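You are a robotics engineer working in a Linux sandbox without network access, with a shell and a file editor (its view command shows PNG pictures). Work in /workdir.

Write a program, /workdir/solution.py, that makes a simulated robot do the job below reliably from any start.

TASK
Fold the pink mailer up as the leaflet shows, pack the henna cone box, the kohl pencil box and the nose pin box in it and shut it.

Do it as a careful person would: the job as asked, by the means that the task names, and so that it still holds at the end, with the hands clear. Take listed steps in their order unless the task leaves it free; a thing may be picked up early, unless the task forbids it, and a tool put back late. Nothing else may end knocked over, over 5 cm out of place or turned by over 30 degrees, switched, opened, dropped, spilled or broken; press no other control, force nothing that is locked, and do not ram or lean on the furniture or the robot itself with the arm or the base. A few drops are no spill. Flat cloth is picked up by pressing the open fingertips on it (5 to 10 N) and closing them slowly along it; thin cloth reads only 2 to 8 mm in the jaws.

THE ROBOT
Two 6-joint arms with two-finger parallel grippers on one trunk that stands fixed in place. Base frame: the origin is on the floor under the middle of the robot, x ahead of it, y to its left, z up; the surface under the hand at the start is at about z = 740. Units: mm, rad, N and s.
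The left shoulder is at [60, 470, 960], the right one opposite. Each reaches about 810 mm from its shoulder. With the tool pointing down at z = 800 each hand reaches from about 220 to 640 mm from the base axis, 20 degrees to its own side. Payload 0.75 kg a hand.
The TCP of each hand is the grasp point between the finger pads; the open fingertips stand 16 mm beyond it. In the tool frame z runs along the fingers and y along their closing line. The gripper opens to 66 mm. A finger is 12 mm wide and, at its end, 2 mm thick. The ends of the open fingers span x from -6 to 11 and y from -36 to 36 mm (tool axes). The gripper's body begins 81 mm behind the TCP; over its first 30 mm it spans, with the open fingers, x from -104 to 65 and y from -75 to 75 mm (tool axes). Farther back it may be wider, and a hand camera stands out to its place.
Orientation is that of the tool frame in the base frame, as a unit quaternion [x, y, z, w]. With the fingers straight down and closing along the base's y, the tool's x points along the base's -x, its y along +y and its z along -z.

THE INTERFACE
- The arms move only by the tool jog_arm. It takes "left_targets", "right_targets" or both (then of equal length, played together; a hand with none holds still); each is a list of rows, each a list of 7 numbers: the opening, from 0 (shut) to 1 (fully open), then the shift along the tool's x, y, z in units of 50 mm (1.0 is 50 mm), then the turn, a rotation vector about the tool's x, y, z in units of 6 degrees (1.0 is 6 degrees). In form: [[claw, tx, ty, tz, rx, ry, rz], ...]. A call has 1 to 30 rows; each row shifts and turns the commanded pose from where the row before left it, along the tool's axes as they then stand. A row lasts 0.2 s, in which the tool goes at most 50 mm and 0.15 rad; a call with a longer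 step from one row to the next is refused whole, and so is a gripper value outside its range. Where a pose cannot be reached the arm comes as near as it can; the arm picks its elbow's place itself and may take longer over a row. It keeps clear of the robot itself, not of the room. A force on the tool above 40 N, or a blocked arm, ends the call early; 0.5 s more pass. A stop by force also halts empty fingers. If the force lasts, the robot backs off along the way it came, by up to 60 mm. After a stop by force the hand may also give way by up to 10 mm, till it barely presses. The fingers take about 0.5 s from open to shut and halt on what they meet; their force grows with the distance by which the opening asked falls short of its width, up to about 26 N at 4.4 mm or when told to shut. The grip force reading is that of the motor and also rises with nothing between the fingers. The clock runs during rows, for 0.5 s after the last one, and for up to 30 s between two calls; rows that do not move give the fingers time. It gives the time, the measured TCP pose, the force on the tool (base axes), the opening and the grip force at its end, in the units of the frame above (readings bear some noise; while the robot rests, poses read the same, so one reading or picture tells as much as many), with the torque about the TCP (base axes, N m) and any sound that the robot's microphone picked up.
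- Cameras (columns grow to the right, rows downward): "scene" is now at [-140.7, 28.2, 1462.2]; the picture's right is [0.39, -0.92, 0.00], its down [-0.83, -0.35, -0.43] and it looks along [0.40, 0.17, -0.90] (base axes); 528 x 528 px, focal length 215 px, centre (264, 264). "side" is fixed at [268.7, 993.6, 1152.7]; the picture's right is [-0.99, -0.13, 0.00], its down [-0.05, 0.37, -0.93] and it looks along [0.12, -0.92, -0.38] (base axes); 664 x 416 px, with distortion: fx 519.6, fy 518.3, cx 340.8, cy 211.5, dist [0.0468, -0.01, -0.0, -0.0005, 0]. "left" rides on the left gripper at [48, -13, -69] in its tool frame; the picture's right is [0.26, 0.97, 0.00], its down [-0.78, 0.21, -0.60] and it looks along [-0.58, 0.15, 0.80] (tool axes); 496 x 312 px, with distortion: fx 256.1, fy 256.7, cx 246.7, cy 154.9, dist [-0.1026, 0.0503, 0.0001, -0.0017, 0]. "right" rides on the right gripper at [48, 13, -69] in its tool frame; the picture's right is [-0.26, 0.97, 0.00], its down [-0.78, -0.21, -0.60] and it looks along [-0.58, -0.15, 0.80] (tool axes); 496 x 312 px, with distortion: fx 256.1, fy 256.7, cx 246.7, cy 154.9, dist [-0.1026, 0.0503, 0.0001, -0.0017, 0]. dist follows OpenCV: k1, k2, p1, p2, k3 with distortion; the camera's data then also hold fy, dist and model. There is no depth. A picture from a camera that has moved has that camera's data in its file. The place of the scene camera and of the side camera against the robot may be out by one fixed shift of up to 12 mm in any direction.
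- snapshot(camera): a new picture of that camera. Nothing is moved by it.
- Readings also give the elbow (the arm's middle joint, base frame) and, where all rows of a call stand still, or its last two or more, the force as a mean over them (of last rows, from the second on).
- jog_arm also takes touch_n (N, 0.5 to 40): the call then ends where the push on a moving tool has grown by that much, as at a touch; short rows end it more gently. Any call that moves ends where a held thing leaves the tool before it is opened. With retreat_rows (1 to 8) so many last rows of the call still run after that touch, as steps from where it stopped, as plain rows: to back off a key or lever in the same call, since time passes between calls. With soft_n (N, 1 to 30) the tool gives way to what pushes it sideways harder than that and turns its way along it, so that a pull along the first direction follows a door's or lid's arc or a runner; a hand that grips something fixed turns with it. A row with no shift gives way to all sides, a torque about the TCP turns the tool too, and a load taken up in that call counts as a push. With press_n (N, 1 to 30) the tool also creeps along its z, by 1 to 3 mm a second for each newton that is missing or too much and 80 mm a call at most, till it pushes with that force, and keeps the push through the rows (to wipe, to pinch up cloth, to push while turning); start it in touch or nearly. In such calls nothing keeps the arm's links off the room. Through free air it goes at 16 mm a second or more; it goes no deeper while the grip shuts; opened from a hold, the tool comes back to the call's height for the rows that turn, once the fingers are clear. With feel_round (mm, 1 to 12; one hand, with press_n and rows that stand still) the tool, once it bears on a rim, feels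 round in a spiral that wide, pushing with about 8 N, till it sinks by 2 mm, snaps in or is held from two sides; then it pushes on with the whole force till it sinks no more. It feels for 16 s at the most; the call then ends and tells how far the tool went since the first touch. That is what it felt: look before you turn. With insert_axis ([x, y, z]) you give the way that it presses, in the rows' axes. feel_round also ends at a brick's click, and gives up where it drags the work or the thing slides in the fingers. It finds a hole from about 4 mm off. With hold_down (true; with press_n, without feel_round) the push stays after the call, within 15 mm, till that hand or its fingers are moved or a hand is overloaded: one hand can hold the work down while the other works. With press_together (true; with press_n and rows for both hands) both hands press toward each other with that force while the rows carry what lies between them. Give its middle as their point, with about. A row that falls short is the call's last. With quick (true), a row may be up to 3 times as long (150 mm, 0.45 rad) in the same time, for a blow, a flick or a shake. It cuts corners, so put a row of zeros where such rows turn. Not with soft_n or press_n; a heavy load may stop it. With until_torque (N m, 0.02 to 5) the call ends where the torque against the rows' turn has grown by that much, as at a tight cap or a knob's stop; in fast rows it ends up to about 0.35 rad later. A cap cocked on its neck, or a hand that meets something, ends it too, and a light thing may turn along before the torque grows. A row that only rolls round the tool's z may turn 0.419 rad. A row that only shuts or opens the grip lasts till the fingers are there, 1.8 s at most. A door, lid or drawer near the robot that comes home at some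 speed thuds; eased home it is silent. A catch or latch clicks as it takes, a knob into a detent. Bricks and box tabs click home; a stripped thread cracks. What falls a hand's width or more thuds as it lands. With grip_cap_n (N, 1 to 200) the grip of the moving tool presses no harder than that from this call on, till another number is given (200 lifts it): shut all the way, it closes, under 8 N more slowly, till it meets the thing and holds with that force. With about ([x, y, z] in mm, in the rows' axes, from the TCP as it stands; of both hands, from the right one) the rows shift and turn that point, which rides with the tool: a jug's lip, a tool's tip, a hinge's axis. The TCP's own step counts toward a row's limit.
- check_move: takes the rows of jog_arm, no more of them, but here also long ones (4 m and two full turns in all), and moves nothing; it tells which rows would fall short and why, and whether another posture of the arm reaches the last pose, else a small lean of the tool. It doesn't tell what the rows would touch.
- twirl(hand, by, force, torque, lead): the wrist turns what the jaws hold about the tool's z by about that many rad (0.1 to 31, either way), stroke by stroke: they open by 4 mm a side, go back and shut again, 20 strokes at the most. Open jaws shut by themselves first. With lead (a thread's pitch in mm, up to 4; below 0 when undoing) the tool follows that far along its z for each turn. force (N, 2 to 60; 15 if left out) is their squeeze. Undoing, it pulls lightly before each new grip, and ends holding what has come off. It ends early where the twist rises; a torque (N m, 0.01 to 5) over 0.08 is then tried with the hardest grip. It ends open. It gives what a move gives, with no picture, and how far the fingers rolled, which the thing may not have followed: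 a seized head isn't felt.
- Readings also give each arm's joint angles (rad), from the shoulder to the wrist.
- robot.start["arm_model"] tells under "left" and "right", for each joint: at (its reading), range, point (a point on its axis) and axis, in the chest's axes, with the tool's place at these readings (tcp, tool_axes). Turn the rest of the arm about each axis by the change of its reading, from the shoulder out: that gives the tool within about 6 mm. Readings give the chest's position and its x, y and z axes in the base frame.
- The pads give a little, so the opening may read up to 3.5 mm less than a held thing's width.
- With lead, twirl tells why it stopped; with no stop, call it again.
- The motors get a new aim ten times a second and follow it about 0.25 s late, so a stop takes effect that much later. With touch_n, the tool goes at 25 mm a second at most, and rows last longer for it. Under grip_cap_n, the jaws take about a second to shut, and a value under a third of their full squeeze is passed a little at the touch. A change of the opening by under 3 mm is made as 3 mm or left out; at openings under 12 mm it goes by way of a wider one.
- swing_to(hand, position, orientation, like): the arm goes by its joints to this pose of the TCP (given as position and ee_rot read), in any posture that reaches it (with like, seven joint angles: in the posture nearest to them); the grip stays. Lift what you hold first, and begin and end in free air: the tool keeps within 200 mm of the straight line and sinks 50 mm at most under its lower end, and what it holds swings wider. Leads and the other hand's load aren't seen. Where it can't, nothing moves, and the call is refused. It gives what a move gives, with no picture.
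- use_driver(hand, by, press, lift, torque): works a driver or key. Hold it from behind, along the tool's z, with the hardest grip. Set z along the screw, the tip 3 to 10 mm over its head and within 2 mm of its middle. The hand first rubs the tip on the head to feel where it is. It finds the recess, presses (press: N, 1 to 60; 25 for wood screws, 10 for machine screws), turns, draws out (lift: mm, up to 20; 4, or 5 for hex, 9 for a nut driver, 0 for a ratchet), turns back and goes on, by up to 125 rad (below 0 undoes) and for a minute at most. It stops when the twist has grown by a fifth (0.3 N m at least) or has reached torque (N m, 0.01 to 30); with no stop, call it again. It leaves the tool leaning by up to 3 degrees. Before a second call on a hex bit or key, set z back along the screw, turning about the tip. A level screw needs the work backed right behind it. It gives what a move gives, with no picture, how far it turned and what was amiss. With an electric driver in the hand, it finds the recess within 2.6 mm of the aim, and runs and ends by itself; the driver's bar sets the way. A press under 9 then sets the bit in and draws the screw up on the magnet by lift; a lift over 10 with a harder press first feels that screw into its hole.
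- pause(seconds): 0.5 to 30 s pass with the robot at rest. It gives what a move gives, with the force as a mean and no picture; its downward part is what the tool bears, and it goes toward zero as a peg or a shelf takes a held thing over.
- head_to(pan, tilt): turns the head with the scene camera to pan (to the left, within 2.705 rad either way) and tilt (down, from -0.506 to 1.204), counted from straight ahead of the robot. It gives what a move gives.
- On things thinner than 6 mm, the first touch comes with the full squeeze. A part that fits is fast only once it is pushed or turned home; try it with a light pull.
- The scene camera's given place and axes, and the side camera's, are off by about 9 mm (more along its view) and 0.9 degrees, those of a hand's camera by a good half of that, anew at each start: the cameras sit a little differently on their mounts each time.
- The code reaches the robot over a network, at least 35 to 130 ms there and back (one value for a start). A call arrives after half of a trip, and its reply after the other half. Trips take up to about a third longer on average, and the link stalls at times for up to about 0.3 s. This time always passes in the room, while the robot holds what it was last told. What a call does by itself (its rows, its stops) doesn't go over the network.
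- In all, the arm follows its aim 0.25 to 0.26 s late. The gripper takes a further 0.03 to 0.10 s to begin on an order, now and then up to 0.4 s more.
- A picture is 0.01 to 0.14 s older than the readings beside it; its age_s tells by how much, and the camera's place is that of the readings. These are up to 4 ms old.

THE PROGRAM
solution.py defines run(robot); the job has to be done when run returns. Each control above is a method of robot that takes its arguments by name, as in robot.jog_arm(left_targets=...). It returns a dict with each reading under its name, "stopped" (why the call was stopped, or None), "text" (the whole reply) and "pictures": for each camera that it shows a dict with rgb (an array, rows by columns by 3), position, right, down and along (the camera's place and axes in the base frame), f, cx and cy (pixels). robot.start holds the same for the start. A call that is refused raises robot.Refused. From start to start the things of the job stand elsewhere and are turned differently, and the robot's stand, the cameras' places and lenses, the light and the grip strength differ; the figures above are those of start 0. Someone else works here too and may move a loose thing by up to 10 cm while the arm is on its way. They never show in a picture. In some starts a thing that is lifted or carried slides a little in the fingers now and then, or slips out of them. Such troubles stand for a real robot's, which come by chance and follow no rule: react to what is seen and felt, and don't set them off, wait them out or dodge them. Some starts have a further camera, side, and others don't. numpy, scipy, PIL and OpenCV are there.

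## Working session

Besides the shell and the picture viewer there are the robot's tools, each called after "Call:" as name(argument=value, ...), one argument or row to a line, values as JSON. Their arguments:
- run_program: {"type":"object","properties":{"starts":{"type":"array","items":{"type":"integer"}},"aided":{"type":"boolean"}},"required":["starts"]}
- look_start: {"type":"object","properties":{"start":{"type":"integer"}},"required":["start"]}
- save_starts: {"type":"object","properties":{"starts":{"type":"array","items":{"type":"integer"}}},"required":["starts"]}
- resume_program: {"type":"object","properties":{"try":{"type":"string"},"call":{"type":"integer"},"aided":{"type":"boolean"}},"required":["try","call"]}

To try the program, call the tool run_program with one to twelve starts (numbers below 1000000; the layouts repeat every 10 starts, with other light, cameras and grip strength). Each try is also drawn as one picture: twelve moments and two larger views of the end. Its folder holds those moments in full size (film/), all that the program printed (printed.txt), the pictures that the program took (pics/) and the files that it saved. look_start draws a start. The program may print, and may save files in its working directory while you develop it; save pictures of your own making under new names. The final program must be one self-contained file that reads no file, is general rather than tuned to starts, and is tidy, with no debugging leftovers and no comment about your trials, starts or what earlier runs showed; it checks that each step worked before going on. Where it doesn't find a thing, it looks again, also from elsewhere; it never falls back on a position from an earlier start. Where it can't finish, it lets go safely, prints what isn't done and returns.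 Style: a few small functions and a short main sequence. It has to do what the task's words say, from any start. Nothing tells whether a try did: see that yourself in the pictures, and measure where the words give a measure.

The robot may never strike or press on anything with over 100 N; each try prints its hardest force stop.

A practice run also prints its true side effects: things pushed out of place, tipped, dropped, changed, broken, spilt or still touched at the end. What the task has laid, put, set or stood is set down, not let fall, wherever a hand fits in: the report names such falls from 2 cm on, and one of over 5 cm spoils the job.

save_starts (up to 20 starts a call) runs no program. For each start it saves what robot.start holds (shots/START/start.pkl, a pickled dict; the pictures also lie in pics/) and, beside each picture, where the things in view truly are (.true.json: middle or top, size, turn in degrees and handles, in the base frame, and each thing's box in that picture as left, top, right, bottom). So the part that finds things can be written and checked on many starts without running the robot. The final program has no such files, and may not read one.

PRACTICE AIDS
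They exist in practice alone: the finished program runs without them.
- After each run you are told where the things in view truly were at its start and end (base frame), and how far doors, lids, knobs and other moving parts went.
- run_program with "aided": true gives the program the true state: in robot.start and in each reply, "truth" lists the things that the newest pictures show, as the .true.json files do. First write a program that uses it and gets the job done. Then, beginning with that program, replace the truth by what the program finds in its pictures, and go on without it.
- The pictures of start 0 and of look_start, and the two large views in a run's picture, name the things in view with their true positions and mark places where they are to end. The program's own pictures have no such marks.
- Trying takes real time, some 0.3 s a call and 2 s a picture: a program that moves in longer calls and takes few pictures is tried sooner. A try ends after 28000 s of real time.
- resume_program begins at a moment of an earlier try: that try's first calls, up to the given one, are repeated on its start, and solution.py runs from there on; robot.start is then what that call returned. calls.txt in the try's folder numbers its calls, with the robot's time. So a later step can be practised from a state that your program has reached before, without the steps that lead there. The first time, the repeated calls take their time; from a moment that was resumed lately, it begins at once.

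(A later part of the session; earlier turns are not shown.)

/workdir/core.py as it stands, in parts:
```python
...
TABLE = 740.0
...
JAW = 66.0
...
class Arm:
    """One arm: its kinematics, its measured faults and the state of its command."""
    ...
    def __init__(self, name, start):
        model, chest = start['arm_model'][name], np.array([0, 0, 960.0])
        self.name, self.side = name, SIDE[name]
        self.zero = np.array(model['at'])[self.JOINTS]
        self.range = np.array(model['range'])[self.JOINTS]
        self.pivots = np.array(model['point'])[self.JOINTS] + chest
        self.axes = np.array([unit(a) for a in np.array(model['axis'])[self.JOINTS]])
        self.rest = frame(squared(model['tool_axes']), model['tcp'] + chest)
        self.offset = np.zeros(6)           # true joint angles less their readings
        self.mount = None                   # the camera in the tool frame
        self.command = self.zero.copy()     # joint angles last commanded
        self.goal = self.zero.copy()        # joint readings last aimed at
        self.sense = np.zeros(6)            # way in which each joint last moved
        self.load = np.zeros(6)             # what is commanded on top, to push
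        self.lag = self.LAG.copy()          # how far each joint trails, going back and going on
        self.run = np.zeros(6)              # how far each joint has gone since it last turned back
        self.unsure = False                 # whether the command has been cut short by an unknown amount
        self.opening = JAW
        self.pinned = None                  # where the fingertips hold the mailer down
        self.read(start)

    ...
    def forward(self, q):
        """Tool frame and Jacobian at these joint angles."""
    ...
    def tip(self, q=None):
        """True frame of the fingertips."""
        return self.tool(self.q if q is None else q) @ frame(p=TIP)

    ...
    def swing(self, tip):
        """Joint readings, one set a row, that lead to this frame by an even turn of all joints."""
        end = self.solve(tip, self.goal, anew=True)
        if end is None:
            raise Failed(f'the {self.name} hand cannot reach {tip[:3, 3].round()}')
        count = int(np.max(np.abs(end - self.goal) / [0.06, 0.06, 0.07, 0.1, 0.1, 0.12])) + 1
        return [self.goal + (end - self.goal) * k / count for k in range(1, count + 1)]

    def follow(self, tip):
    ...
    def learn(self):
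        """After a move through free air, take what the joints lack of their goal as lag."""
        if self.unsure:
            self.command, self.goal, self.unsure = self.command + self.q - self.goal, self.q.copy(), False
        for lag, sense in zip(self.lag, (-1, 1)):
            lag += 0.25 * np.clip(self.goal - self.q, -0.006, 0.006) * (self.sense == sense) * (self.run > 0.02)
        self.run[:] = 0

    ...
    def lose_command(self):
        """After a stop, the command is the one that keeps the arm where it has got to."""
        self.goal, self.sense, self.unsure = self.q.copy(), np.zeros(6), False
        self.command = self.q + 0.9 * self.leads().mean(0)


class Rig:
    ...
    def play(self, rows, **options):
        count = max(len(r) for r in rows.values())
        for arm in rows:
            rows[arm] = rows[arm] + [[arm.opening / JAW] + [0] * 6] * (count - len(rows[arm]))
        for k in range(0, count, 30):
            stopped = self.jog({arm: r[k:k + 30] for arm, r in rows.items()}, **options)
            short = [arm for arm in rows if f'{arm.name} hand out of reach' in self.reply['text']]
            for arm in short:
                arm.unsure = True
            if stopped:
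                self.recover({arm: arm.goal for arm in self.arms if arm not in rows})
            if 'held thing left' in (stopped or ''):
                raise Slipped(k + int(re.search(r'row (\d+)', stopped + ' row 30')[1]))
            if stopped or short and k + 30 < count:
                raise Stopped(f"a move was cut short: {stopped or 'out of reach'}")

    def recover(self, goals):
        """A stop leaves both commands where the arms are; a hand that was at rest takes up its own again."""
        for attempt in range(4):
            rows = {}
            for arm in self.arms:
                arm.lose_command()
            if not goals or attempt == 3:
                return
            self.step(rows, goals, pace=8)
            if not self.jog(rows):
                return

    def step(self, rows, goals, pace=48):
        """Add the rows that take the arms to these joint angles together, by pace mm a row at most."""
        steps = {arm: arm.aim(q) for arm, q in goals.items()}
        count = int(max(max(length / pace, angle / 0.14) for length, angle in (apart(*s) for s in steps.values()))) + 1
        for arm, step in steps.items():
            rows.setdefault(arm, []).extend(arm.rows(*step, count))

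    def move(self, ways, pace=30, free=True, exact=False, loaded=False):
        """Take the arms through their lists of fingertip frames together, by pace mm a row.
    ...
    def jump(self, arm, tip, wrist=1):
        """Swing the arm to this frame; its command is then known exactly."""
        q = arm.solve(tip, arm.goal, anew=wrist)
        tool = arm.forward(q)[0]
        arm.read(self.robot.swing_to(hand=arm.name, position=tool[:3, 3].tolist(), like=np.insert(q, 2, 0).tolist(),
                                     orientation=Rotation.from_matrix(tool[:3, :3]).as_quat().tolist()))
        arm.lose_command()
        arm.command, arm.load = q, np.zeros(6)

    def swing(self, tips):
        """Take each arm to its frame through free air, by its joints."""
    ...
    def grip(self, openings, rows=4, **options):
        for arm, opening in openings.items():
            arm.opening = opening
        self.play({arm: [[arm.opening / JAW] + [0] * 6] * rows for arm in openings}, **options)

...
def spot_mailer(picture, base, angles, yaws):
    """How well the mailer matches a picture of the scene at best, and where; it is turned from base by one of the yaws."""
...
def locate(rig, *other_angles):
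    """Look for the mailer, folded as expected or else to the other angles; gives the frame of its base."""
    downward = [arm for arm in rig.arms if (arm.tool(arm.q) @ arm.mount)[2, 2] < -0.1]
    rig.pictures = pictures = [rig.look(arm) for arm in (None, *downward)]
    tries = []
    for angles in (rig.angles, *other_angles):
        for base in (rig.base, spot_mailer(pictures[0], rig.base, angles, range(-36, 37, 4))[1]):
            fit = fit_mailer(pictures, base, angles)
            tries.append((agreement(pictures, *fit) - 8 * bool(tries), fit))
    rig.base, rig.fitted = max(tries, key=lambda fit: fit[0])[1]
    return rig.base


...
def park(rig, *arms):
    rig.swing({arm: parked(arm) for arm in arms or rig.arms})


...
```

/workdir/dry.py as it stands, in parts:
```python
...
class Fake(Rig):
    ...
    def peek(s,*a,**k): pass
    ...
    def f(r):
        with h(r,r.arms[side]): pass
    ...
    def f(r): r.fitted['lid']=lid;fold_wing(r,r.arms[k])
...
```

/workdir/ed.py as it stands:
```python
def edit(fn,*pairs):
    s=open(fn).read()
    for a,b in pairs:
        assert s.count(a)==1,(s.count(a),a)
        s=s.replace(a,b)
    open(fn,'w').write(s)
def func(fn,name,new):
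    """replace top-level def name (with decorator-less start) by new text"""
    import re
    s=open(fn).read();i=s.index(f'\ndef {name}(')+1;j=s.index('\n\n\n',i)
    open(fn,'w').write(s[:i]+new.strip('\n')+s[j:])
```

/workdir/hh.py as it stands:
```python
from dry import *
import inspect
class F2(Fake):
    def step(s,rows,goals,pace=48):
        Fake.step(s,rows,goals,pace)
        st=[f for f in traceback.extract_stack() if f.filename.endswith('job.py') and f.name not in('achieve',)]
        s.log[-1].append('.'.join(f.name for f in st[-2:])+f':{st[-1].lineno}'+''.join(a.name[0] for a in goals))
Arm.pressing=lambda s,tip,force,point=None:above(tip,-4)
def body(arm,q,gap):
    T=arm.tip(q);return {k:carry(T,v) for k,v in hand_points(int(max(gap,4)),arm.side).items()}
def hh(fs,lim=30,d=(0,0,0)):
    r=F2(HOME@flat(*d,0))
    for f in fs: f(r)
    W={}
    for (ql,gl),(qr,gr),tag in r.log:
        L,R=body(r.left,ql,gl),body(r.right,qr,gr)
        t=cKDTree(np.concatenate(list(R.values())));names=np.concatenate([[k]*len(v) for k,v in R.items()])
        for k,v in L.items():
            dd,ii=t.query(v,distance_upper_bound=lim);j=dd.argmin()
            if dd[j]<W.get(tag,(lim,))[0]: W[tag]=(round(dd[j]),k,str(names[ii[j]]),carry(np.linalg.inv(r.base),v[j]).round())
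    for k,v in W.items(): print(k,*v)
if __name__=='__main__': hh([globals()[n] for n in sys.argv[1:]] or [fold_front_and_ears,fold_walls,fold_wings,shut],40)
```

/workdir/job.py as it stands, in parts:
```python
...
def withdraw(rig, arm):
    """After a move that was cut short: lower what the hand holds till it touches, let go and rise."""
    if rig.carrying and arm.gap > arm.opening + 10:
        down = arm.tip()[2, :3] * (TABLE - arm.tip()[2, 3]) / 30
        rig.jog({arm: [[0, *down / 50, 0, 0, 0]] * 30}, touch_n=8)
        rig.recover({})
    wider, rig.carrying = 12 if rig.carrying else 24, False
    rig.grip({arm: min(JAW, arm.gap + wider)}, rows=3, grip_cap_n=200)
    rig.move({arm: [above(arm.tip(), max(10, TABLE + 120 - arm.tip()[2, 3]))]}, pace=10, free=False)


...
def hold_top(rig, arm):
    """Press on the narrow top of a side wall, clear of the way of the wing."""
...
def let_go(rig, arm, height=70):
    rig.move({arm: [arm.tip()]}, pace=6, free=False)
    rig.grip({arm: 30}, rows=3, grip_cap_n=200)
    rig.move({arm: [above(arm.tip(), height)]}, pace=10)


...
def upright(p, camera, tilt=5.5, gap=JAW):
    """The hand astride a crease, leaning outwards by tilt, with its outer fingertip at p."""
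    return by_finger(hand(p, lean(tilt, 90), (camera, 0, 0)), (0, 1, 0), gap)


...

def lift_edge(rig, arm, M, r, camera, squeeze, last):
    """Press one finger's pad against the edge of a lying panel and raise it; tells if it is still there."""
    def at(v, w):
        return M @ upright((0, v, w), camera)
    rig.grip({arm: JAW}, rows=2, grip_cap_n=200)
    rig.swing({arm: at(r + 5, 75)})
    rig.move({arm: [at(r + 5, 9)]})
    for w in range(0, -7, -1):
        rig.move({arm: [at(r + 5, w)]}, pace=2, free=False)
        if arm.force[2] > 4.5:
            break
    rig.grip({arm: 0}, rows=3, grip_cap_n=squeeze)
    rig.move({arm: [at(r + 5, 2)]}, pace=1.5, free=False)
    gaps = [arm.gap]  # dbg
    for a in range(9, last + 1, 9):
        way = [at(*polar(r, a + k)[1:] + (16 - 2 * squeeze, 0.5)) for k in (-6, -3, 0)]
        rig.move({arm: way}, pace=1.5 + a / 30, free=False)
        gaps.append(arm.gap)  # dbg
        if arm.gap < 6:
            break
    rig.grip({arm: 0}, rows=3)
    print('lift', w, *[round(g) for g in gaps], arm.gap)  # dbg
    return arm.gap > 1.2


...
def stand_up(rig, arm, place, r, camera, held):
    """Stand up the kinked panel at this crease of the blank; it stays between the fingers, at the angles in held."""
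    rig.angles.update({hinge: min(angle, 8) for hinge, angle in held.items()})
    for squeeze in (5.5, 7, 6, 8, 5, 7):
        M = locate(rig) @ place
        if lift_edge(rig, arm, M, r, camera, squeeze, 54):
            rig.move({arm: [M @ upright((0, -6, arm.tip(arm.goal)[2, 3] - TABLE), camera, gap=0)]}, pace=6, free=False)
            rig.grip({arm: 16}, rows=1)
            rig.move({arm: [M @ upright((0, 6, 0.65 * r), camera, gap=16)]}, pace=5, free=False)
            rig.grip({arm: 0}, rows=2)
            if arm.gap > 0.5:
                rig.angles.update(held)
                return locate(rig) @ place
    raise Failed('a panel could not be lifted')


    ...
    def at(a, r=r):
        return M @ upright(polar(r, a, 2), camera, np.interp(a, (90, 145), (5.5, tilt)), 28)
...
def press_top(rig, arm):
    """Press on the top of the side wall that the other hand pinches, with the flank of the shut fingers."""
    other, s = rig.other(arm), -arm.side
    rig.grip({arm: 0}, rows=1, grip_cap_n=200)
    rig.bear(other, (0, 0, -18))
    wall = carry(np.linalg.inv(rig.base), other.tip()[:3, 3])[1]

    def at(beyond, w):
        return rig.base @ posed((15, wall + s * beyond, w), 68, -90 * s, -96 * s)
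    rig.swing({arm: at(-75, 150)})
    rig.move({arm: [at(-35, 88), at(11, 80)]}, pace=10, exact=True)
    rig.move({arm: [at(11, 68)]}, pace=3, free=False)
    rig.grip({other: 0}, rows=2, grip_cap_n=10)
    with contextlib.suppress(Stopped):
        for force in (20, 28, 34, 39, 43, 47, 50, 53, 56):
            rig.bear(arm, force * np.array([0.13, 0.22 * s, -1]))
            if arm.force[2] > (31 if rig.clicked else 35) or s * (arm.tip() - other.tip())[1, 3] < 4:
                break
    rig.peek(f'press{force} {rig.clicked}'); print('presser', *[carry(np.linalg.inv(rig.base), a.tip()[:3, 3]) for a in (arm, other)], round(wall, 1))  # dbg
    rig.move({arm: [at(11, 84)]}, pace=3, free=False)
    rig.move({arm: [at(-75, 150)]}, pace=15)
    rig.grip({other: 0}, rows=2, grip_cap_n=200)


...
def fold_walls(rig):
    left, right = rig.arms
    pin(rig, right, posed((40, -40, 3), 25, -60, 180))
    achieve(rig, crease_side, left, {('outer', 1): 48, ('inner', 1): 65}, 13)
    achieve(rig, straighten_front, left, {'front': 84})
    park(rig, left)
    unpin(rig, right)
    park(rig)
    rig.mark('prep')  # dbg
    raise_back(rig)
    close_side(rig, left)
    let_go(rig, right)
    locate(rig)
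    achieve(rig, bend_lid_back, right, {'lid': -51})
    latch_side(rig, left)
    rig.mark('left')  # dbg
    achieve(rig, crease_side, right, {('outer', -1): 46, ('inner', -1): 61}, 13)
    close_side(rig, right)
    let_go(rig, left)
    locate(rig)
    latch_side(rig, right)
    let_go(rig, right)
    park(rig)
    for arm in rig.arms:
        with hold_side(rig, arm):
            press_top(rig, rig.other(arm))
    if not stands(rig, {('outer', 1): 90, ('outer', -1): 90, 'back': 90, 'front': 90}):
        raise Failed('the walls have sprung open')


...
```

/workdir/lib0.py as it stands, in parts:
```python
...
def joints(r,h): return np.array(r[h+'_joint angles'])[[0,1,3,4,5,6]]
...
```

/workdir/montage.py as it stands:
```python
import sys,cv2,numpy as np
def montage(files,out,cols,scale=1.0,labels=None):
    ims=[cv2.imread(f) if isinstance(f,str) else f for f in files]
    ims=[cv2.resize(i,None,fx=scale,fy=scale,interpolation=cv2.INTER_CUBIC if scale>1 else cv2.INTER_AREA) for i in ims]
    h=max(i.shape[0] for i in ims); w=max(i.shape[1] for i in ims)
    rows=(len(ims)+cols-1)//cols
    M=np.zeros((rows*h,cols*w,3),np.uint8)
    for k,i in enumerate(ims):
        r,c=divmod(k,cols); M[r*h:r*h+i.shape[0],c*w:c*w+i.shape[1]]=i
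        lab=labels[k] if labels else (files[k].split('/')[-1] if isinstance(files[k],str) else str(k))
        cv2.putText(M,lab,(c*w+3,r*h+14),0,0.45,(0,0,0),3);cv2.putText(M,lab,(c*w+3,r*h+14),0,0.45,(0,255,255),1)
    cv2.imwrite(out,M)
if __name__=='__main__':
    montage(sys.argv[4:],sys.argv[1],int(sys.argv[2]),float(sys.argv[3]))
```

```bash
cd /workdir && sed -n 376,396p runs/086_start44/trace.txt | cut -c1-125; echo; grep -n "latch_side\|let_go" runs/086_start40/trace.txt | tail -19 | cut -c1-125; ls runs/086_start44/s0*; ls runs/086_start44/film
```

```text
1005.9 fold_walls.close_side:687 r -13 98 21 F0,-0,16 g8 | -11 -81 45 F-1,-7,4 g37 |   
1006.9 fold_walls.close_side:687 r -13 98 21 F0,-1,16 g8 | -11 -83 37 F-1,-7,5 g34 |   
1007.9 fold_walls.close_side:687 r -13 98 21 F-0,-1,16 g8 | -10 -85 35 F-1,-3,2 g31 |   
1009.2 fold_walls.close_side:687 r -13 98 21 F0,1,16 g8 | -11 -87 36 F-2,-7,6 g24 |   
1011.3 fold_walls.close_side:687 r -13 99 22 F-0,1,6 g8 | -11 -90 34 F1,-0,-0 g17 | STOP stopped in row 2 (right hand): the h
1012.1 fold_walls.close_side:687 l -13 98 22 F2,3,-1 g8 | -12 -90 33 F-2,0,3 g17 |   
1013.1 fold_walls.close_side:687 r -14 98 22 F0,4,1 g8 | -11 -91 33 F-1,-6,5 g17 |   
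1014.7 fold_walls.close_side:687 r -15 98 22 F1,3,3 g8 | -12 -93 32 F3,4,1 g12 |   
1016.1 fold_walls.close_side:688 r -15 98 22 F-0,3,3 g8 | -12 -95 31 F2,3,-1 g8 |   
1017.7 fold_walls.let_go:399 l -15 98 21 F0,-1,3 g8 | -12 -94 31 F2,3,-0 g8 |   
1019.1 fold_walls.let_go:400 l -14 99 21 F0,-2,2 g30 | -12 -94 31 F2,3,-1 g8 |   
1021.4 fold_walls.let_go:401 l -14 103 89 F-0,1,-4 g30 | -13 -94 31 F2,3,-2 g8 |   
1023.7 latch_side.press_top:713 l -13 99 91 F0,-1,-2 g0 | -13 -98 31 F1,4,-2 g8 |   
1026.3 latch_side.press_top:714 r -13 99 91 F0,-0,-3 g0 | -13 -98 30 F-1,2,16 g8 |   
1029.7 latch_side.press_top:719 l -72 81 63 F-1,2,7 g0 | -4 -113 29 F-1,-2,6 g9 | STOP stopped in row 14 (left hand): the for
1031.1 latch_side.press_top:719 r -71 82 66 F-1,2,8 g0 | -6 -107 28 F-2,-12,21 g9 |   
1032.8 withdraw:120 l -72 81 66 F-0,0,2 g24 | -9 -102 27 F-3,-11,23 g8 |   
1034.8 withdraw:121 l -75 83 118 F-0,1,-4 g24 | -9 -102 27 F-1,-9,19 g8 |   
1036.2 withdraw:120 r -75 83 118 F-0,1,-3 g24 | -12 -101 24 F-1,-8,14 g31 |   
1039.3 withdraw:121 r -75 83 118 F-0,2,-2 g24 | -13 -102 118 F0,0,-2 g32 |   

435:1089.2 latch_side.press_top:725 l 13 -108 68 F3,-5,34 g0 | -12 -97 26 F3,2,13 g9 |   
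436:1095.1 latch_side.press_top:729 l 13 -106 78 F2,-4,-4 g0 | -13 -97 26 F3,1,14 g9 |   
437:1097.3 latch_side.press_top:730 l 13 -22 147 F4,-4,-4 g0 | -13 -97 26 F3,1,15 g9 |   
438:1098.3 latch_side.press_top:731 r 12 -22 147 F3,-4,-2 g0 | -13 -97 26 F2,1,14 g8 |   
439:1100.6 fold_walls.let_go:399 r 14 -21 146 F4,-4,-3 g0 | -12 -97 26 F-0,-1,11 g8 |   
440:1102.8 fold_walls.let_go:400 r 14 -21 146 F4,-3,-2 g0 | -13 -97 26 F-2,-2,0 g30 |   
441:1105.2 fold_walls.let_go:401 r 14 -21 146 F3,-3,-4 g0 | -14 -97 94 F0,-0,-3 g30 |   
464:1165.9 hold_side.let_go:399 l -17 98 32 F2,-5,-2 g9 | 13 23 148 F2,4,-4 g0 |   
465:1167.3 hold_side.let_go:400 l -18 99 32 F2,-5,-2 g31 | 13 23 148 F3,4,-3 g0 |   
466:1169.7 hold_side.let_go:401 l -20 101 103 F0,1,-4 g31 | 13 23 148 F4,4,-3 g0 |   
489:1229.6 hold_side.let_go:399 r 14 -20 146 F4,-4,-3 g0 | -16 -96 34 F2,3,-4 g9 |   
490:1230.8 hold_side.let_go:400 r 14 -20 146 F3,-4,-3 g0 | -16 -96 35 F2,4,-2 g31 |   
491:1233.2 hold_side.let_go:401 r 14 -20 146 F3,-3,-4 g0 | -19 -95 104 F0,-0,-3 g31 |   
523:1328.6 hold_side.let_go:399 r 100 126 200 F5,-1,-3 g65 | -12 -96 34 F1,3,-1 g9 |   
524:1330.0 hold_side.let_go:400 r 100 126 200 F5,-3,-3 g65 | -12 -95 34 F1,2,-2 g31 |   
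525:1332.2 hold_side.let_go:401 r 100 126 200 F5,-1,-4 g65 | -14 -93 105 F-0,-1,-2 g31 |   
556:1416.7 hold_side.let_go:399 l -12 94 34 F2,-3,9 g9 | 101 -126 197 F4,2,-3 g66 |   
557:1418.9 hold_side.let_go:400 l -11 94 34 F-0,0,0 g31 | 101 -126 197 F5,2,-3 g66 |   
558:1421.3 hold_side.let_go:401 l -13 94 103 F1,1,-3 g31 | 101 -126 197 F4,3,-4 g66 |   
runs/086_start44/s001_==_get_ready_side.jpg
runs/086_start44/s002_==_lay_out_side.jpg
runs/086_start44/s003_over_side.jpg
runs/086_start44/s004_over_side.jpg
runs/086_start44/s005_over_side.jpg
runs/086_start44/s006_over_side.jpg
runs/086_start44/s007_over_side.jpg
runs/086_start44/s008_over_side.jpg
runs/086_start44/s009_over_side.jpg
runs/086_start44/s010_over_side.jpg
runs/086_start44/s011_==_fold_front_and_ears_side.jpg
runs/086_start44/s012_over_side.jpg
runs/086_start44/s013_over_side.jpg
runs/086_start44/s014_==_prep_side.jpg
runs/086_start44/s015_closed_side.jpg
runs/086_start44/s016_over_side.jpg
runs/086_start44/s017_press39_True_side.jpg
runs/086_start44/s018_==_left_side.jpg
runs/086_start44/s019_over_side.jpg
runs/086_start44/s020_closed_side.jpg
runs/086_start44/s021_failed_side.jpg
00_0s.png
01_67s.png
02_137s.png
03_223s.png
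04_329s.png
05_436s.png
06_531s.png
07_679s.png
08_757s.png
09_844s.png
10_952s.png
11_1039s.png
```

```bash
cd /workdir && sed -n 444,457p runs/086_start45/trace.txt | cut -c1-125; echo; sed -n 498,545p runs/086_start48/trace.txt | cut -c1-125
```

```text
1164.1 latch_side.press_top:720 r -14 98 31 F0,2,18 g8 | 15 106 77 F-3,-4,2 g0 |   
1164.9 latch_side.press_top:720 r -14 98 31 F0,1,18 g8 | 15 110 79 F-3,-4,2 g0 |   
1165.7 latch_side.press_top:720 r -14 98 31 F1,2,20 g8 | 15 111 80 F4,4,-3 g0 |   
1168.1 latch_side.press_top:721 r -14 98 31 F2,1,20 g8 | 15 110 71 F-5,-6,6 g0 |   
1169.2 latch_side.press_top:722 l -15 99 26 F3,-5,13 g9 | 15 110 72 F-4,-4,5 g0 |   
1172.4 latch_side.press_top:725 r -16 99 24 F5,-4,11 g9 | 14 110 71 F2,3,22 g0 |   
1174.0 latch_side.press_top:725 r -16 99 24 F4,-5,14 g9 | 14 110 70 F4,7,28 g0 |   
1175.2 latch_side.press_top:725 r -16 99 24 F4,-3,10 g9 | 15 109 69 F2,4,32 g0 |   
1176.4 latch_side.press_top:725 r -16 99 24 F4,-3,13 g9 | 15 109 69 F4,5,34 g0 |   
1177.4 latch_side.press_top:725 r -16 99 24 F6,-3,14 g9 | 15 109 69 F4,6,38 g0 |   
1178.7 latch_side.press_top:729 r -16 99 24 F-0,-0,4 g9 | 13 111 74 F-1,-1,1 g0 | STOP stopped in row 3 (right hand): the for
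1179.5 latch_side.press_top:729 l -18 100 23 F-0,2,1 g9 | 13 111 74 F-2,-2,0 g0 |   
1181.0 withdraw:120 l -18 100 24 F0,2,1 g32 | 13 111 74 F0,-1,1 g0 |   
1183.7 withdraw:121 l -19 101 118 F-1,1,-3 g33 | 13 111 74 F-1,-0,0 g0 |   

1228.4 latch_side.press_top:720 r -16 99 31 F2,-0,23 g8 | 16 110 80 F-4,-5,2 g0 |   
1229.7 latch_side.press_top:721 r -15 99 31 F0,2,24 g8 | 17 110 71 F-5,-7,6 g0 |   
1230.7 latch_side.press_top:722 l -17 100 24 F3,-5,13 g9 | 16 111 71 F-4,-4,4 g0 |   
1233.8 latch_side.press_top:725 r -18 100 23 F4,-4,13 g8 | 16 110 71 F3,7,22 g0 |   
1235.2 latch_side.press_top:725 r -17 100 23 F4,-3,12 g8 | 16 111 71 F4,11,27 g0 |   
1236.4 latch_side.press_top:725 r -17 100 23 F4,-3,13 g9 | 17 110 71 F8,14,32 g0 |   
1237.7 latch_side.press_top:725 r -17 100 23 F4,-3,12 g9 | 16 110 71 F4,11,34 g0 |   
1239.0 latch_side.press_top:725 r -18 99 23 F-0,-0,5 g9 | 15 112 74 F-1,-1,0 g0 | STOP stopped in row 2 (right hand): the for
1239.8 latch_side.press_top:725 l -19 100 24 F1,0,2 g9 | 15 112 74 F0,0,0 g0 |   
1241.8 latch_side.press_top:729 r -19 100 24 F1,0,2 g9 | 15 106 74 F3,5,-4 g0 |   
1244.0 latch_side.press_top:730 r -19 101 24 F1,1,2 g9 | 14 21 141 F3,4,-3 g0 |   
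1244.9 latch_side.press_top:731 l -20 101 24 F1,1,2 g8 | 14 21 141 F3,4,-4 g0 |   
1249.4 stand_up.lift_edge:465 r -14 96 24 F0,2,2 g8 | 21 16 141 F3,4,-3 g66 |   
1256.0 stand_up.lift_edge:466 r -14 96 24 F-1,2,2 g8 | -22 -160 75 F4,3,-2 g66 |   
1257.7 stand_up.lift_edge:466 r -14 96 24 F-0,2,1 g8 | -2 -204 75 F2,3,-2 g66 |   
1258.8 stand_up.lift_edge:467 r -15 96 24 F0,2,2 g8 | 3 -204 13 F0,2,2 g66 |   
1260.4 stand_up.lift_edge:469 r -15 96 24 F-0,1,1 g8 | 1 -205 3 F1,-1,5 g66 |   
1266.4 stand_up.lift_edge:472 r -15 96 24 F-1,2,-1 g8 | 1 -211 1 F-2,-8,14 g41 |   
1268.7 stand_up.lift_edge:473 r -15 96 24 F-0,4,5 g8 | 1 -211 2 F2,-3,-2 g37 |   
1271.1 stand_up.lift_edge:477 r -14 98 24 F-2,7,5 g8 | 3 -212 9 F0,-8,-4 g30 |   
1272.8 stand_up.lift_edge:477 r -14 98 24 F-2,6,4 g8 | 4 -208 21 F-1,-9,-2 g30 |   
1274.6 stand_up.lift_edge:477 r -14 98 24 F-1,6,3 g8 | 3 -205 31 F-0,-10,-2 g30 |   
1276.4 stand_up.lift_edge:477 r -14 99 24 F-2,6,4 g8 | 4 -197 43 F-2,-8,2 g30 |   
1279.1 stand_up.lift_edge:477 r -14 99 24 F-1,5,6 g8 | 5 -188 55 F-3,-7,4 g16 |   
1280.9 stand_up.lift_edge:477 r -14 99 24 F0,3,0 g8 | 5 -177 63 F-2,-4,-1 g2 |   
1282.0 stand_up.lift_edge:481 r -14 99 24 F-0,3,-0 g8 | 4 -176 63 F-1,-3,-0 g2 |   
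1283.8 raise_side.stand_up:503 r -14 99 24 F0,-0,5 g8 | 5 -158 64 F1,1,2 g0 | STOP stopped in row 4 (right hand): the held th
1284.8 raise_side.stand_up:503 l -14 97 24 F1,4,0 g8 | 5 -158 64 F1,1,2 g0 |   
1286.0 raise_side.stand_up:503 r -15 95 24 F-0,3,0 g8 | 2 -158 62 F4,1,9 g0 |   
1286.9 raise_side.stand_up:504 r -15 95 24 F0,4,2 g8 | 3 -157 64 F5,1,18 g16 |   
1288.3 raise_side.stand_up:505 r -15 95 24 F1,2,-0 g8 | 3 -149 63 F-3,6,26 g14 |   
1289.4 raise_side.stand_up:506 r -15 95 24 F0,2,-0 g8 | 3 -149 60 F-1,7,20 g0 |   
1291.3 stand_up.lift_edge:465 r -69 29 24 F-0,1,1 g8 | 20 -199 66 F-2,-3,1 g38 | STOP stopped in row 1 (right hand): the forc
1292.1 stand_up.lift_edge:465 l -68 30 24 F0,0,-0 g8 | 19 -198 66 F-2,-1,5 g38 |   
1293.4 guarded.withdraw:120 r -67 30 25 F0,2,2 g8 | 19 -196 68 F-2,-2,6 g62 |   
1295.4 guarded.withdraw:121 r -67 30 25 F-0,1,0 g8 | 18 -193 119 F0,-1,-3 g62 |   
1299.5 stand_up.lift_edge:465 r -15 96 25 F0,1,-1 g8 | 1 -141 120 F0,1,-2 g66 |   
1300.7 stand_up.lift_edge:466 r -15 96 25 F0,-0,-0 g8 | 2 -201 77 F0,0,2 g66 |   
1301.9 stand_up.lift_edge:467 r -15 96 25 F-0,-1,0 g8 | 1 -200 11 F-0,-0,3 g66 |   
1303.4 stand_up.lift_edge:469 r -15 96 25 F-0,1,0 g8 | 0 -200 4 F0,0,10 g66 |   
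1309.4 stand_up.lift_edge:472 r -16 96 25 F0,-1,0 g8 | 1 -202 3 F-3,-6,20 g62 |   
1311.5 stand_up.lift_edge:473 r -17 94 25 F-1,-1,0 g8 | -2 -200 4 F-0,2,-2 g48 |   
1313.9 stand_up.lift_edge:477 r -17 95 25 F0,0,0 g8 | 3 -195 17 F-2,-1,0 g24 |   
1315.7 stand_up.lift_edge:477 r -17 94 25 F0,-2,0 g8 | 2 -191 26 F1,4,-4 g14 |   
1317.9 stand_up.lift_edge:477 r -18 94 25 F-1,-5,0 g8 | 1 -188 35 F-0,6,-3 g12 |   
1320.2 stand_up.lift_edge:477 r -18 92 25 F-0,-4,1 g8 | 1 -182 44 F-1,5,-4 g5 |   
1321.3 stand_up.lift_edge:481 r -18 92 25 F-1,-3,1 g8 | 1 -182 45 F-0,4,-4 g5 |   
1323.3 raise_side.stand_up:503 r -14 96 25 F-1,5,0 g8 | 5 -162 42 F-2,-9,1 g6 |   
```

```bash
cd /workdir && grep -h "LOC\|JUMP" runs/086*/log.txt | cut -c1-130; cat vw.py vl.py
```

```text
LOC 11 lay_out [0.9 2.5 0.2]
LOC 64 fold_walls.crease_side.raise_side.stand_up [ 43.2  46.6 -17.4]
LOC 55 fold_walls.crease_side.raise_side.stand_up [ 19.7  38.7 -14.4]
LOC 60 fold_walls.latch_side [-0.1  2.7 -0.4]
import sys,glob,pickle,cv2,numpy as np
from montage import montage
ims=[];lab=[]
for a in sys.argv[2:]:
    r,k=a.split(':');v=pickle.load(open(glob.glob(f'runs/{r}*/view{int(k):03d}.pkl')[0],'rb'))
    for i,p in enumerate(v['pics']):
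        im=cv2.imdecode(p['data']['rgb'],1)[:,:,::-1]
        ims.append(cv2.resize(im[160:368,99:429],(496,312),interpolation=cv2.INTER_CUBIC) if i==0 else im);lab.append(a+' '+v['tag'] if i==0 else '')
montage(ims,'v/a.png',3,float(sys.argv[1]),lab)
from dev import *
import glob,sys
for f in sorted(glob.glob(f'runs/{sys.argv[1]}*/view*.pkl'))[int(sys.argv[2])-1:int(sys.argv[3])]:
    v=pickle.load(open(f,'rb'));B=v['fit'][0]
    print(f[-7:-4],v['tag'][-22:],pose(v['B']),pose(B),fmt(v['A'],sys.argv[4] if len(sys.argv)>4 else None),*[f"{carry(np.linalg.inv(B),a['tip'][:3,3])}F{a['force'].round().astype(int)}" for a in v['arms']])
```

```bash
cd /workdir && python vw.py 0.8 086_start48:64 086_start49:55; python vl.py 086_start48 63 66 "Ro Rt Ri"| cut -c1-170; sed -n 456,476p runs/086_start49/trace.txt | cut -c1-110
```

```text
063 de.raise_side.stand_up [351.    3.1  -1.4] [355.1   4.7  -1.5]  [-14.3  95.7  24.3]F[1 1 2] [ 20.8  16.7 141. ]F[ 3  4 -4]
064 de.raise_side.stand_up [350.8   2.4  -1.3] [398.3  50.5 -18.6] Ri=109 Ro=0 [-69.1  29.4  23.7]F[0 2 0] [  20.  -198.7   59.7]F[-1  7 20]
065 fold_walls.stands [351.8   1.5  -1.6] [356.6   3.3  -1.9] Ri=59 Ro=0 [-15.6  96.1  24.7]F[0 1 0] [   1.6 -141.6  118.6]F[ 0 -1 -3]
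066 de.raise_side.stand_up [351.8   1.5  -1.6] [356.5   3.2  -1.9] Ri=59 Ro=0 [-15.5  96.3  24.7]F[0 1 0] [   1.6 -141.5  118.6]F[ 0 -1 -3]
1228.8 stand_up.lift_edge:477 r -15 96 25 F-3,5,7 g8 | -0 -213 10 F0,-10,-3 g29 |   
1230.6 stand_up.lift_edge:477 r -15 96 25 F-1,4,5 g8 | 1 -210 22 F-0,-10,-2 g29 |   
1232.5 stand_up.lift_edge:477 r -14 96 25 F-0,4,4 g8 | 1 -206 31 F-2,-10,0 g29 |   
1234.4 stand_up.lift_edge:477 r -14 96 25 F-0,4,5 g8 | 2 -198 43 F-2,-10,3 g29 |   
1236.9 stand_up.lift_edge:477 r -14 96 25 F1,3,5 g8 | 2 -186 57 F-4,-7,6 g13 |   
1238.9 stand_up.lift_edge:477 r -14 96 25 F1,0,3 g8 | 1 -176 66 F-4,-4,-1 g2 |   
1240.2 stand_up.lift_edge:481 r -14 96 25 F0,0,2 g8 | 2 -175 66 F-4,-3,0 g2 |   
1242.1 raise_side.stand_up:503 r -14 96 25 F1,1,5 g8 | 1 -157 63 F1,1,4 g0 | STOP stopped in row 4 (right hand
1243.0 raise_side.stand_up:503 l -13 94 25 F1,1,1 g8 | 1 -157 63 F1,1,1 g0 |   
1244.1 raise_side.stand_up:503 r -14 95 25 F1,2,3 g8 | 1 -157 61 F-1,2,11 g0 |   
1245.2 raise_side.stand_up:504 r -14 95 25 F1,2,1 g8 | 2 -157 63 F-2,-1,16 g16 |   
1246.6 raise_side.stand_up:505 r -14 95 25 F1,0,1 g8 | 2 -149 62 F-4,6,26 g15 |   
1248.1 raise_side.stand_up:506 r -15 94 25 F1,0,0 g8 | 2 -149 59 F-3,5,22 g0 |   
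1250.8 stand_up.lift_edge:465 r -48 46 25 F0,1,4 g8 | 25 -201 40 F-0,-0,1 g66 |   
1252.0 stand_up.lift_edge:466 r -48 46 25 F-0,2,4 g8 | 0 -203 76 F3,3,-2 g66 |   
1253.3 stand_up.lift_edge:467 r -48 46 25 F1,1,3 g8 | -1 -202 12 F0,1,3 g66 |   
1255.0 stand_up.lift_edge:469 r -48 46 25 F-0,3,0 g8 | -1 -203 6 F-1,-4,14 g66 |   
1261.1 stand_up.lift_edge:472 r -48 47 24 F-0,6,4 g8 | -0 -206 5 F-3,-9,15 g57 |   
1263.7 stand_up.lift_edge:473 r -48 47 25 F-1,3,4 g8 | -3 -205 6 F1,2,-1 g34 |   
1266.3 stand_up.lift_edge:477 r -48 47 25 F1,3,2 g8 | -1 -198 14 F-1,0,-3 g0 |   
1267.6 stand_up.lift_edge:481 r -48 47 25 F-1,2,3 g8 | -1 -198 14 F-0,-1,-3 g0 |   
```

View /workdir/v/a.png

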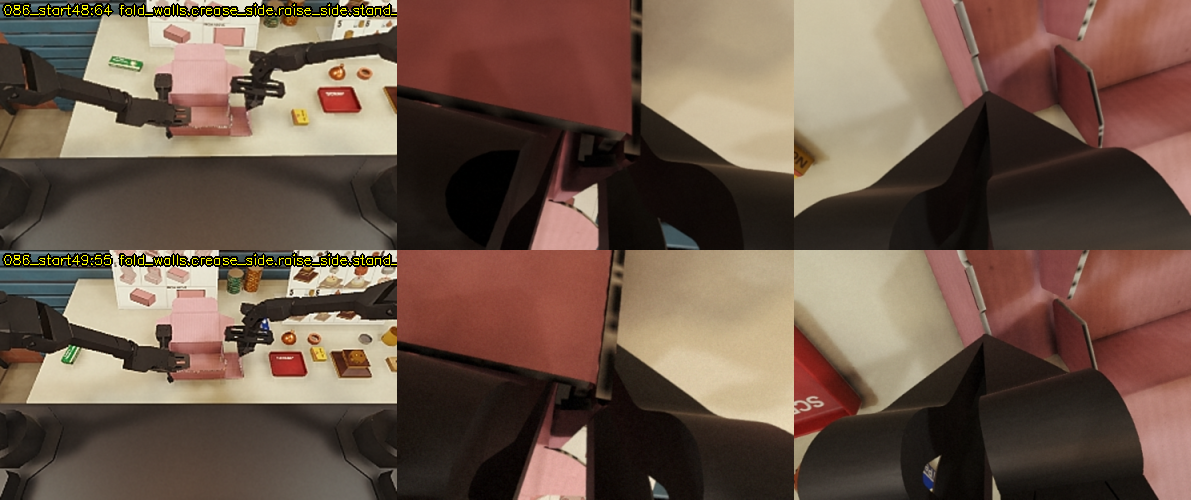

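```bash
cd /workdir && cat > e87.py <<'EOF'
from ed import *
edit('core.py',
('''        self.unsure = False                 # whether the command has been cut short by an unknown amount
''','''        self.unsure = np.zeros(6, bool)     # joints whose command is only guessed, since a move was cut short
'''),
('''        """Joint readings, one set a row, that lead to this frame by an even turn of all joints."""''',
 '''        """Joint readings, one set a row, that lead to this frame by an even turn of all joints.

        The shoulder keeps the fingertips from sinking under the lower end of the way."""'''),
('''        return [self.goal + (end - self.goal) * k / count for k in range(1, count + 1)]
''','''        way, floor = np.linspace(self.goal, end, count + 1)[1:], min(self.tip(self.goal)[2, 3], tip[2, 3])
        for q in way:
            q[1] += max(0, floor - self.tip(q)[2, 3]) / self.forward(q)[1][2, 1]
        return way
'''),
('''        if self.unsure:
            self.command, self.goal, self.unsure = self.command + self.q - self.goal, self.q.copy(), False
''','''        shown = self.unsure & (self.run > 0.06)
        shift = 0.8 * (self.q - self.goal) * shown
        self.command, self.goal, self.unsure = self.command + shift, self.goal + shift, self.unsure & ~shown
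'''),
('self.q.copy(), np.zeros(6), False\n','self.q.copy(), np.zeros(6), np.ones(6, bool)\n'),
('                arm.unsure = True\n','                arm.unsure[:] = True\n'),
('self.recover({arm: arm.goal for arm in self.arms if arm not in rows})','self.recover([arm for arm in self.arms if arm not in rows])'),
('        arm.command, arm.load = q, np.zeros(6)\n','        arm.command, arm.load, arm.unsure = q, np.zeros(6), np.zeros(6, bool)\n'),
('''    def recover(self, goals):
        """A stop leaves both commands where the arms are; a hand that was at rest takes up its own again."""
        for attempt in range(4):
            rows = {}
            for arm in self.arms:
                arm.lose_command()
            if not goals or attempt == 3:
                return
            self.step(rows, goals, pace=8)
''','''    def recover(self, resting=()):
        """A stop leaves both commands where the arms are; a hand that was at rest takes up its own again."""
        kept = {arm: (arm.command, arm.goal, arm.sense) for arm in resting}
        for attempt in range(4):
            rows = {}
            for arm in self.arms:
                arm.lose_command()
            if not kept or attempt == 3:
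                return
            for arm in resting:
                rows[arm] = arm.rows(arm.forward(arm.command)[0], arm.forward(kept[arm][0])[0], 6)
                arm.command, arm.goal, arm.sense = kept[arm]
'''),
('''    tries = []
    for angles in (rig.angles, *other_angles):
        for base in (rig.base, spot_mailer(pictures[0], rig.base, angles, range(-36, 37, 4))[1]):
''','''    pinched = any(arm.gap > arm.opening + 1 and arm.tip()[2, 3] < TABLE + 50 for arm in rig.arms)
    tries = []
    for angles in (rig.angles, *other_angles):
        elsewhere = [] if pinched else [spot_mailer(pictures[0], rig.base, angles, range(-36, 37, 4))[1]]
        for base in (rig.base, *elsewhere):
'''))
edit('job.py',
('        rig.recover({})','        rig.recover()'),
('''    rig.grip({arm: JAW}, rows=2, grip_cap_n=200)
    rig.swing({arm: at(r + 5, 75)})
    rig.move({arm: [at(r + 5, 9)]})
''','''    hover(rig, arm, M, r, camera)
    rig.move({arm: [at(r + 5, 9)]})
'''),
('''def lift_edge(''','''def hover(rig, arm, M, r, camera):
    """Open the hand and bring it over the free edge of the panel that reaches r from the crease M."""
    rig.grip({arm: JAW}, rows=2, grip_cap_n=200)
    rig.swing({arm: M @ upright((0, r + 5, 75), camera)})


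def lift_edge('''),
('''    rig.grip({arm: JAW}, rows=2, grip_cap_n=200)
    rig.move({arm: [rig.base @ place @ upright((0, r + 5, 75), camera)]})
''','''    hover(rig, arm, rig.base @ place, r, camera)
'''),
('''            rig.move({arm: [M @ upright((0, -6, arm.tip(arm.goal)[2, 3] - TABLE), camera, gap=0)]}, pace=6, free=False)
            rig.grip({arm: 16}, rows=1)
''','''            w = min(arm.tip(arm.goal)[2, 3] - TABLE, r - 10)
            rig.move({arm: [M @ upright((0, -6, w), camera, gap=0)]}, pace=6, free=False)
        if arm.gap > 1.2:
            rig.grip({arm: 16}, rows=1)
'''),
('''                return locate(rig) @ place
''','''                return locate(rig) @ place
        hover(rig, arm, M, r, camera)
'''),
('''                break
    rig.peek(f'press''','''                break
        rig.move({arm: [at(11, 72)]}, pace=3, free=False)
    rig.peek(f'press'''),
('''    let_go(rig, left)
    locate(rig)
''','''    let_go(rig, left)
    park(rig, left)
    locate(rig)
'''))
EOF
python e87.py; cat > t22.py <<'EOF'
from hh import *
old=Arm.swing
def sw(s,tip):
    way=old(s,tip);raw=np.linspace(s.goal,way[-1],len(way)+1)[1:];lift=np.abs(way-raw).max()*400
    st=[f for f in traceback.extract_stack() if f.filename.endswith('job.py') and f.name not in('achieve',)]
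    if lift>5: print('.'.join(f.name for f in st[-2:]),st[-1].lineno,s.name,round(lift),(way[-1]-s.goal).round(1))
    return way
Arm.swing=sw
hh([fold_front_and_ears,fold_walls,fold_wings],9)
def g(r):
    for st,lid in ((raise_lid,-55),(crease_flap,-16),(lower_lid,-10),(tuck_flap,35)):
        r.fitted.update(lid=lid)
        with hold_top(r,r.right): st(r,r.left)
hh([g],20)
EOF
python t22.py; grep -h "press_top:72[59]" runs/086_start4[0167]/trace.txt | awk '{ if ($3=="r") printf "%s ", $13; else printf "%s ", $7; if ($NF=="CLICK") printf "CLICK "; if ($2 ~ /729/) print "" }'
```

```text
fold_walls.straighten_front 595 left 9 [ 0.6  0.1 -0.1 -1.1  0.1  1.3]
latch_side.press_top 726 right 40 [-0.2  0.   0.3  2.3  0.1  1.6]
fold_walls.close_side 692 right 8 [ 0.3 -0.1  0.3 -1.3 -0.3  1.2]
fold_wings.hold_side 339 left 21 [ 0.3 -0.7  0.1 -1.8 -0.1  0.8]
fold_wings.hold_side 339 right 20 [ 0.3 -0.6  0.1 -1.8 -0.   0.9]
F-0,2,24 CLICK F2,4,29 F1,5,35 F4,4,-5 
F2,-4,22 CLICK F0,-3,30 F3,-5,34 F2,-4,-4 
F2,3,20 F-2,-0,27 F-1,1,32 F4,5,-4 
F1,-2,19 F3,-4,27 F2,-5,33 F3,-4,-3 
F0,2,21 F1,1,30 F0,2,35 CLICK F2,4,-4 
F1,-0,16 CLICK F2,-2,24 F1,-1,28 F2,-2,32 F3,-5,-4 
F1,4,21 F0,4,30 F-1,4,32 F3,4,-4 
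F0,-2,18 F-0,-1,24 F1,-2,28 F2,-4,33 F4,-5,-4 
F2,4,23 F1,1,29 F3,4,35 F2,6,35 F4,4,-4 CLICK 
F3,-5,21 F2,-3,25 CLICK F2,-3,31 F3,-4,-5 
F0,2,20 F2,4,26 F0,5,30 F2,8,37 F-0,1,-2 
F4,-4,20 F3,-6,27 F1,-6,32 F4,-4,-3 
F2,2,20 F3,5,26 CLICK F3,6,28 F4,7,34 F3,6,-4 
F1,-1,17 CLICK F0,-1,25 F1,-2,27 F3,-4,33 F3,-3,-4 
F-1,2,22 F2,4,26 F2,6,32 F4,4,-2 
F2,-3,19 F2,-4,27 F4,-6,28 F3,-6,32 F4,-5,-4 
```

```bash
cd /workdir; for s in 40 41 43 46 47 49 52; do echo -n "$s: "; awk '/== fold_wings/{f=1} f&&/^(grip|box)/' runs/086_start$s/log.txt | sed 's/  */ /g; s/\[ /[/g; s/ tilt 0//; s/^box //' | tr '\n' ';' | cut -c1-620; echo; done
```

```text
40: kohl [538.1 -266.4 -179.6] err [-0.9 -2.4] -1;grip 27.4 [0. 0. -1.];kohl [349.5 17.8 90.2] err [0.5 -5.2] -1;henna [321.2 469.6 150.8] err [2.2 -3.4] 0;grip 39.1 [0. 0. -1.];henna [349.4 26.5 85.7] err [5.4 -0.5] -4;nose [264.4 -296.4 92.7] err [-3.6 -1.4] 2;grip 44.3 [0.6 0. -0.8];nose [349.4 22.2 90.6] err [-1.6 -1.8] 1;

41: kohl [284.9 -340.1 90.5] err [-2.1 -1.1] 1;grip 27.3 [0. 0. -1.];kohl [363.9 17.5 96.4] err [4.9 0.5] 5;henna [597. 384.6 56.9] err [0. -4.4] 1;grip 39.4 [0. 0. -1.];henna [361.5 22.4 85.4] err [0.5 -0.6] -4;nose [552.9 -264.8 -1. ] err [-4.1 -2.8] -2;grip 44.3 [0. 0. -1.];nose [360.5 13.3 90. ] err [0.5 -2.7] -2;

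43: kohl [609.6 -348.7 -87.9] err [7.6 1.3] 0;grip 27.2 [0. 0. -1.];kohl [351.5 4. 90.1] err [5.5 -8. ] -1;henna [595.9 342.4 104.1] err [3.9 -5.6] 1;grip 39.2 [0. 0. -1.];henna [359.8 17.1 87.6] err [13.8 2.1] -1;nose [331. -412.5 0.1] err [4. 1.5] 4;grip 44.5 [0. 0. -1.];nose [349.7 4.8 90.8] err [3.7 -5.2] 2;

46: kohl [331.8 -338. 89.1] err [-1.2 0. ] 0;grip 27.3 [0. 0. -1.];kohl [351.9 18.2 89.5] err [-2.1 -3.8] -1;henna [614.3 378.5 3.3] err [0.3 -6.5] 1;grip 39.2 [0. 0. -1.];henna [352.7 33.5 85. ] err [-1.3 3.5] -4;nose [557.2 -262.2 -1.2] err [-4.8 -2.2] 0;grip 44.1 [0. 0. -1.];nose [355.1 24. 87.5] err [-1.9 -1. ] -2;

47: kohl [271.3 -323.9 90.6] err [1.3 1.1] 1;grip 27.1 [0. 0. -1.];kohl [356. 21.4 89.5] err [-2. -1.6] -1;henna [365.9 470.1 56. ] err [2.9 -0.9] 3;grip 39.1 [0. 0. -1.];henna [359. 30.2 92.6] err [2. 8.2] 4;nose [522.7 -266.3 -1.1] err [-1.3 1.7] -1;grip 43.9 [0. 0. -1.];nose [358.3 23.4 89. ] err [-0.7 0.4] -1;

49: kohl [540.9 -268.1 0. ] err [-4.1 -1.1] 0;grip 27.2 [0. 0. -1.];kohl [364.9 15.5 95.2] err [-0.1 -3.5] 3;henna [438.6 472.4 -10.3] err [-1.4 1.4] 1;grip 39.2 [0. 0. -1.];henna [366.6 29.7 89.3] err [3.6 5.7] -3;nose [411.9 -445.5 -0.4] err [-6.1 -0.5] -1;grip 44.2 [0. 0. -1.];nose [361.4 16. 91.2] err [-3.6 -1. ] -2;

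52: kohl [317.9 -339.2 89.9] err [-7.1 -0.2] 0;grip 27.4 [0. 0. -1.];kohl [362. 16. 89.9] err [-7. -4.] -1;henna [602.5 464.9 -179.1] err [-5.5 -3.1] 1;grip 39.1 [0. 0. -1.];henna [364.4 27.1 86.8] err [-4.6 3.1] -3;nose [559. -251.3 -2.5] err [-8. -1.3] -1;nose [590.7 -307. -4. ] err [-10.3 -3. ] -1;grip 44.5 [0. 0. -1.];nose [365.3 29.2 90.8] err [-3.7 2.2] 0;
```

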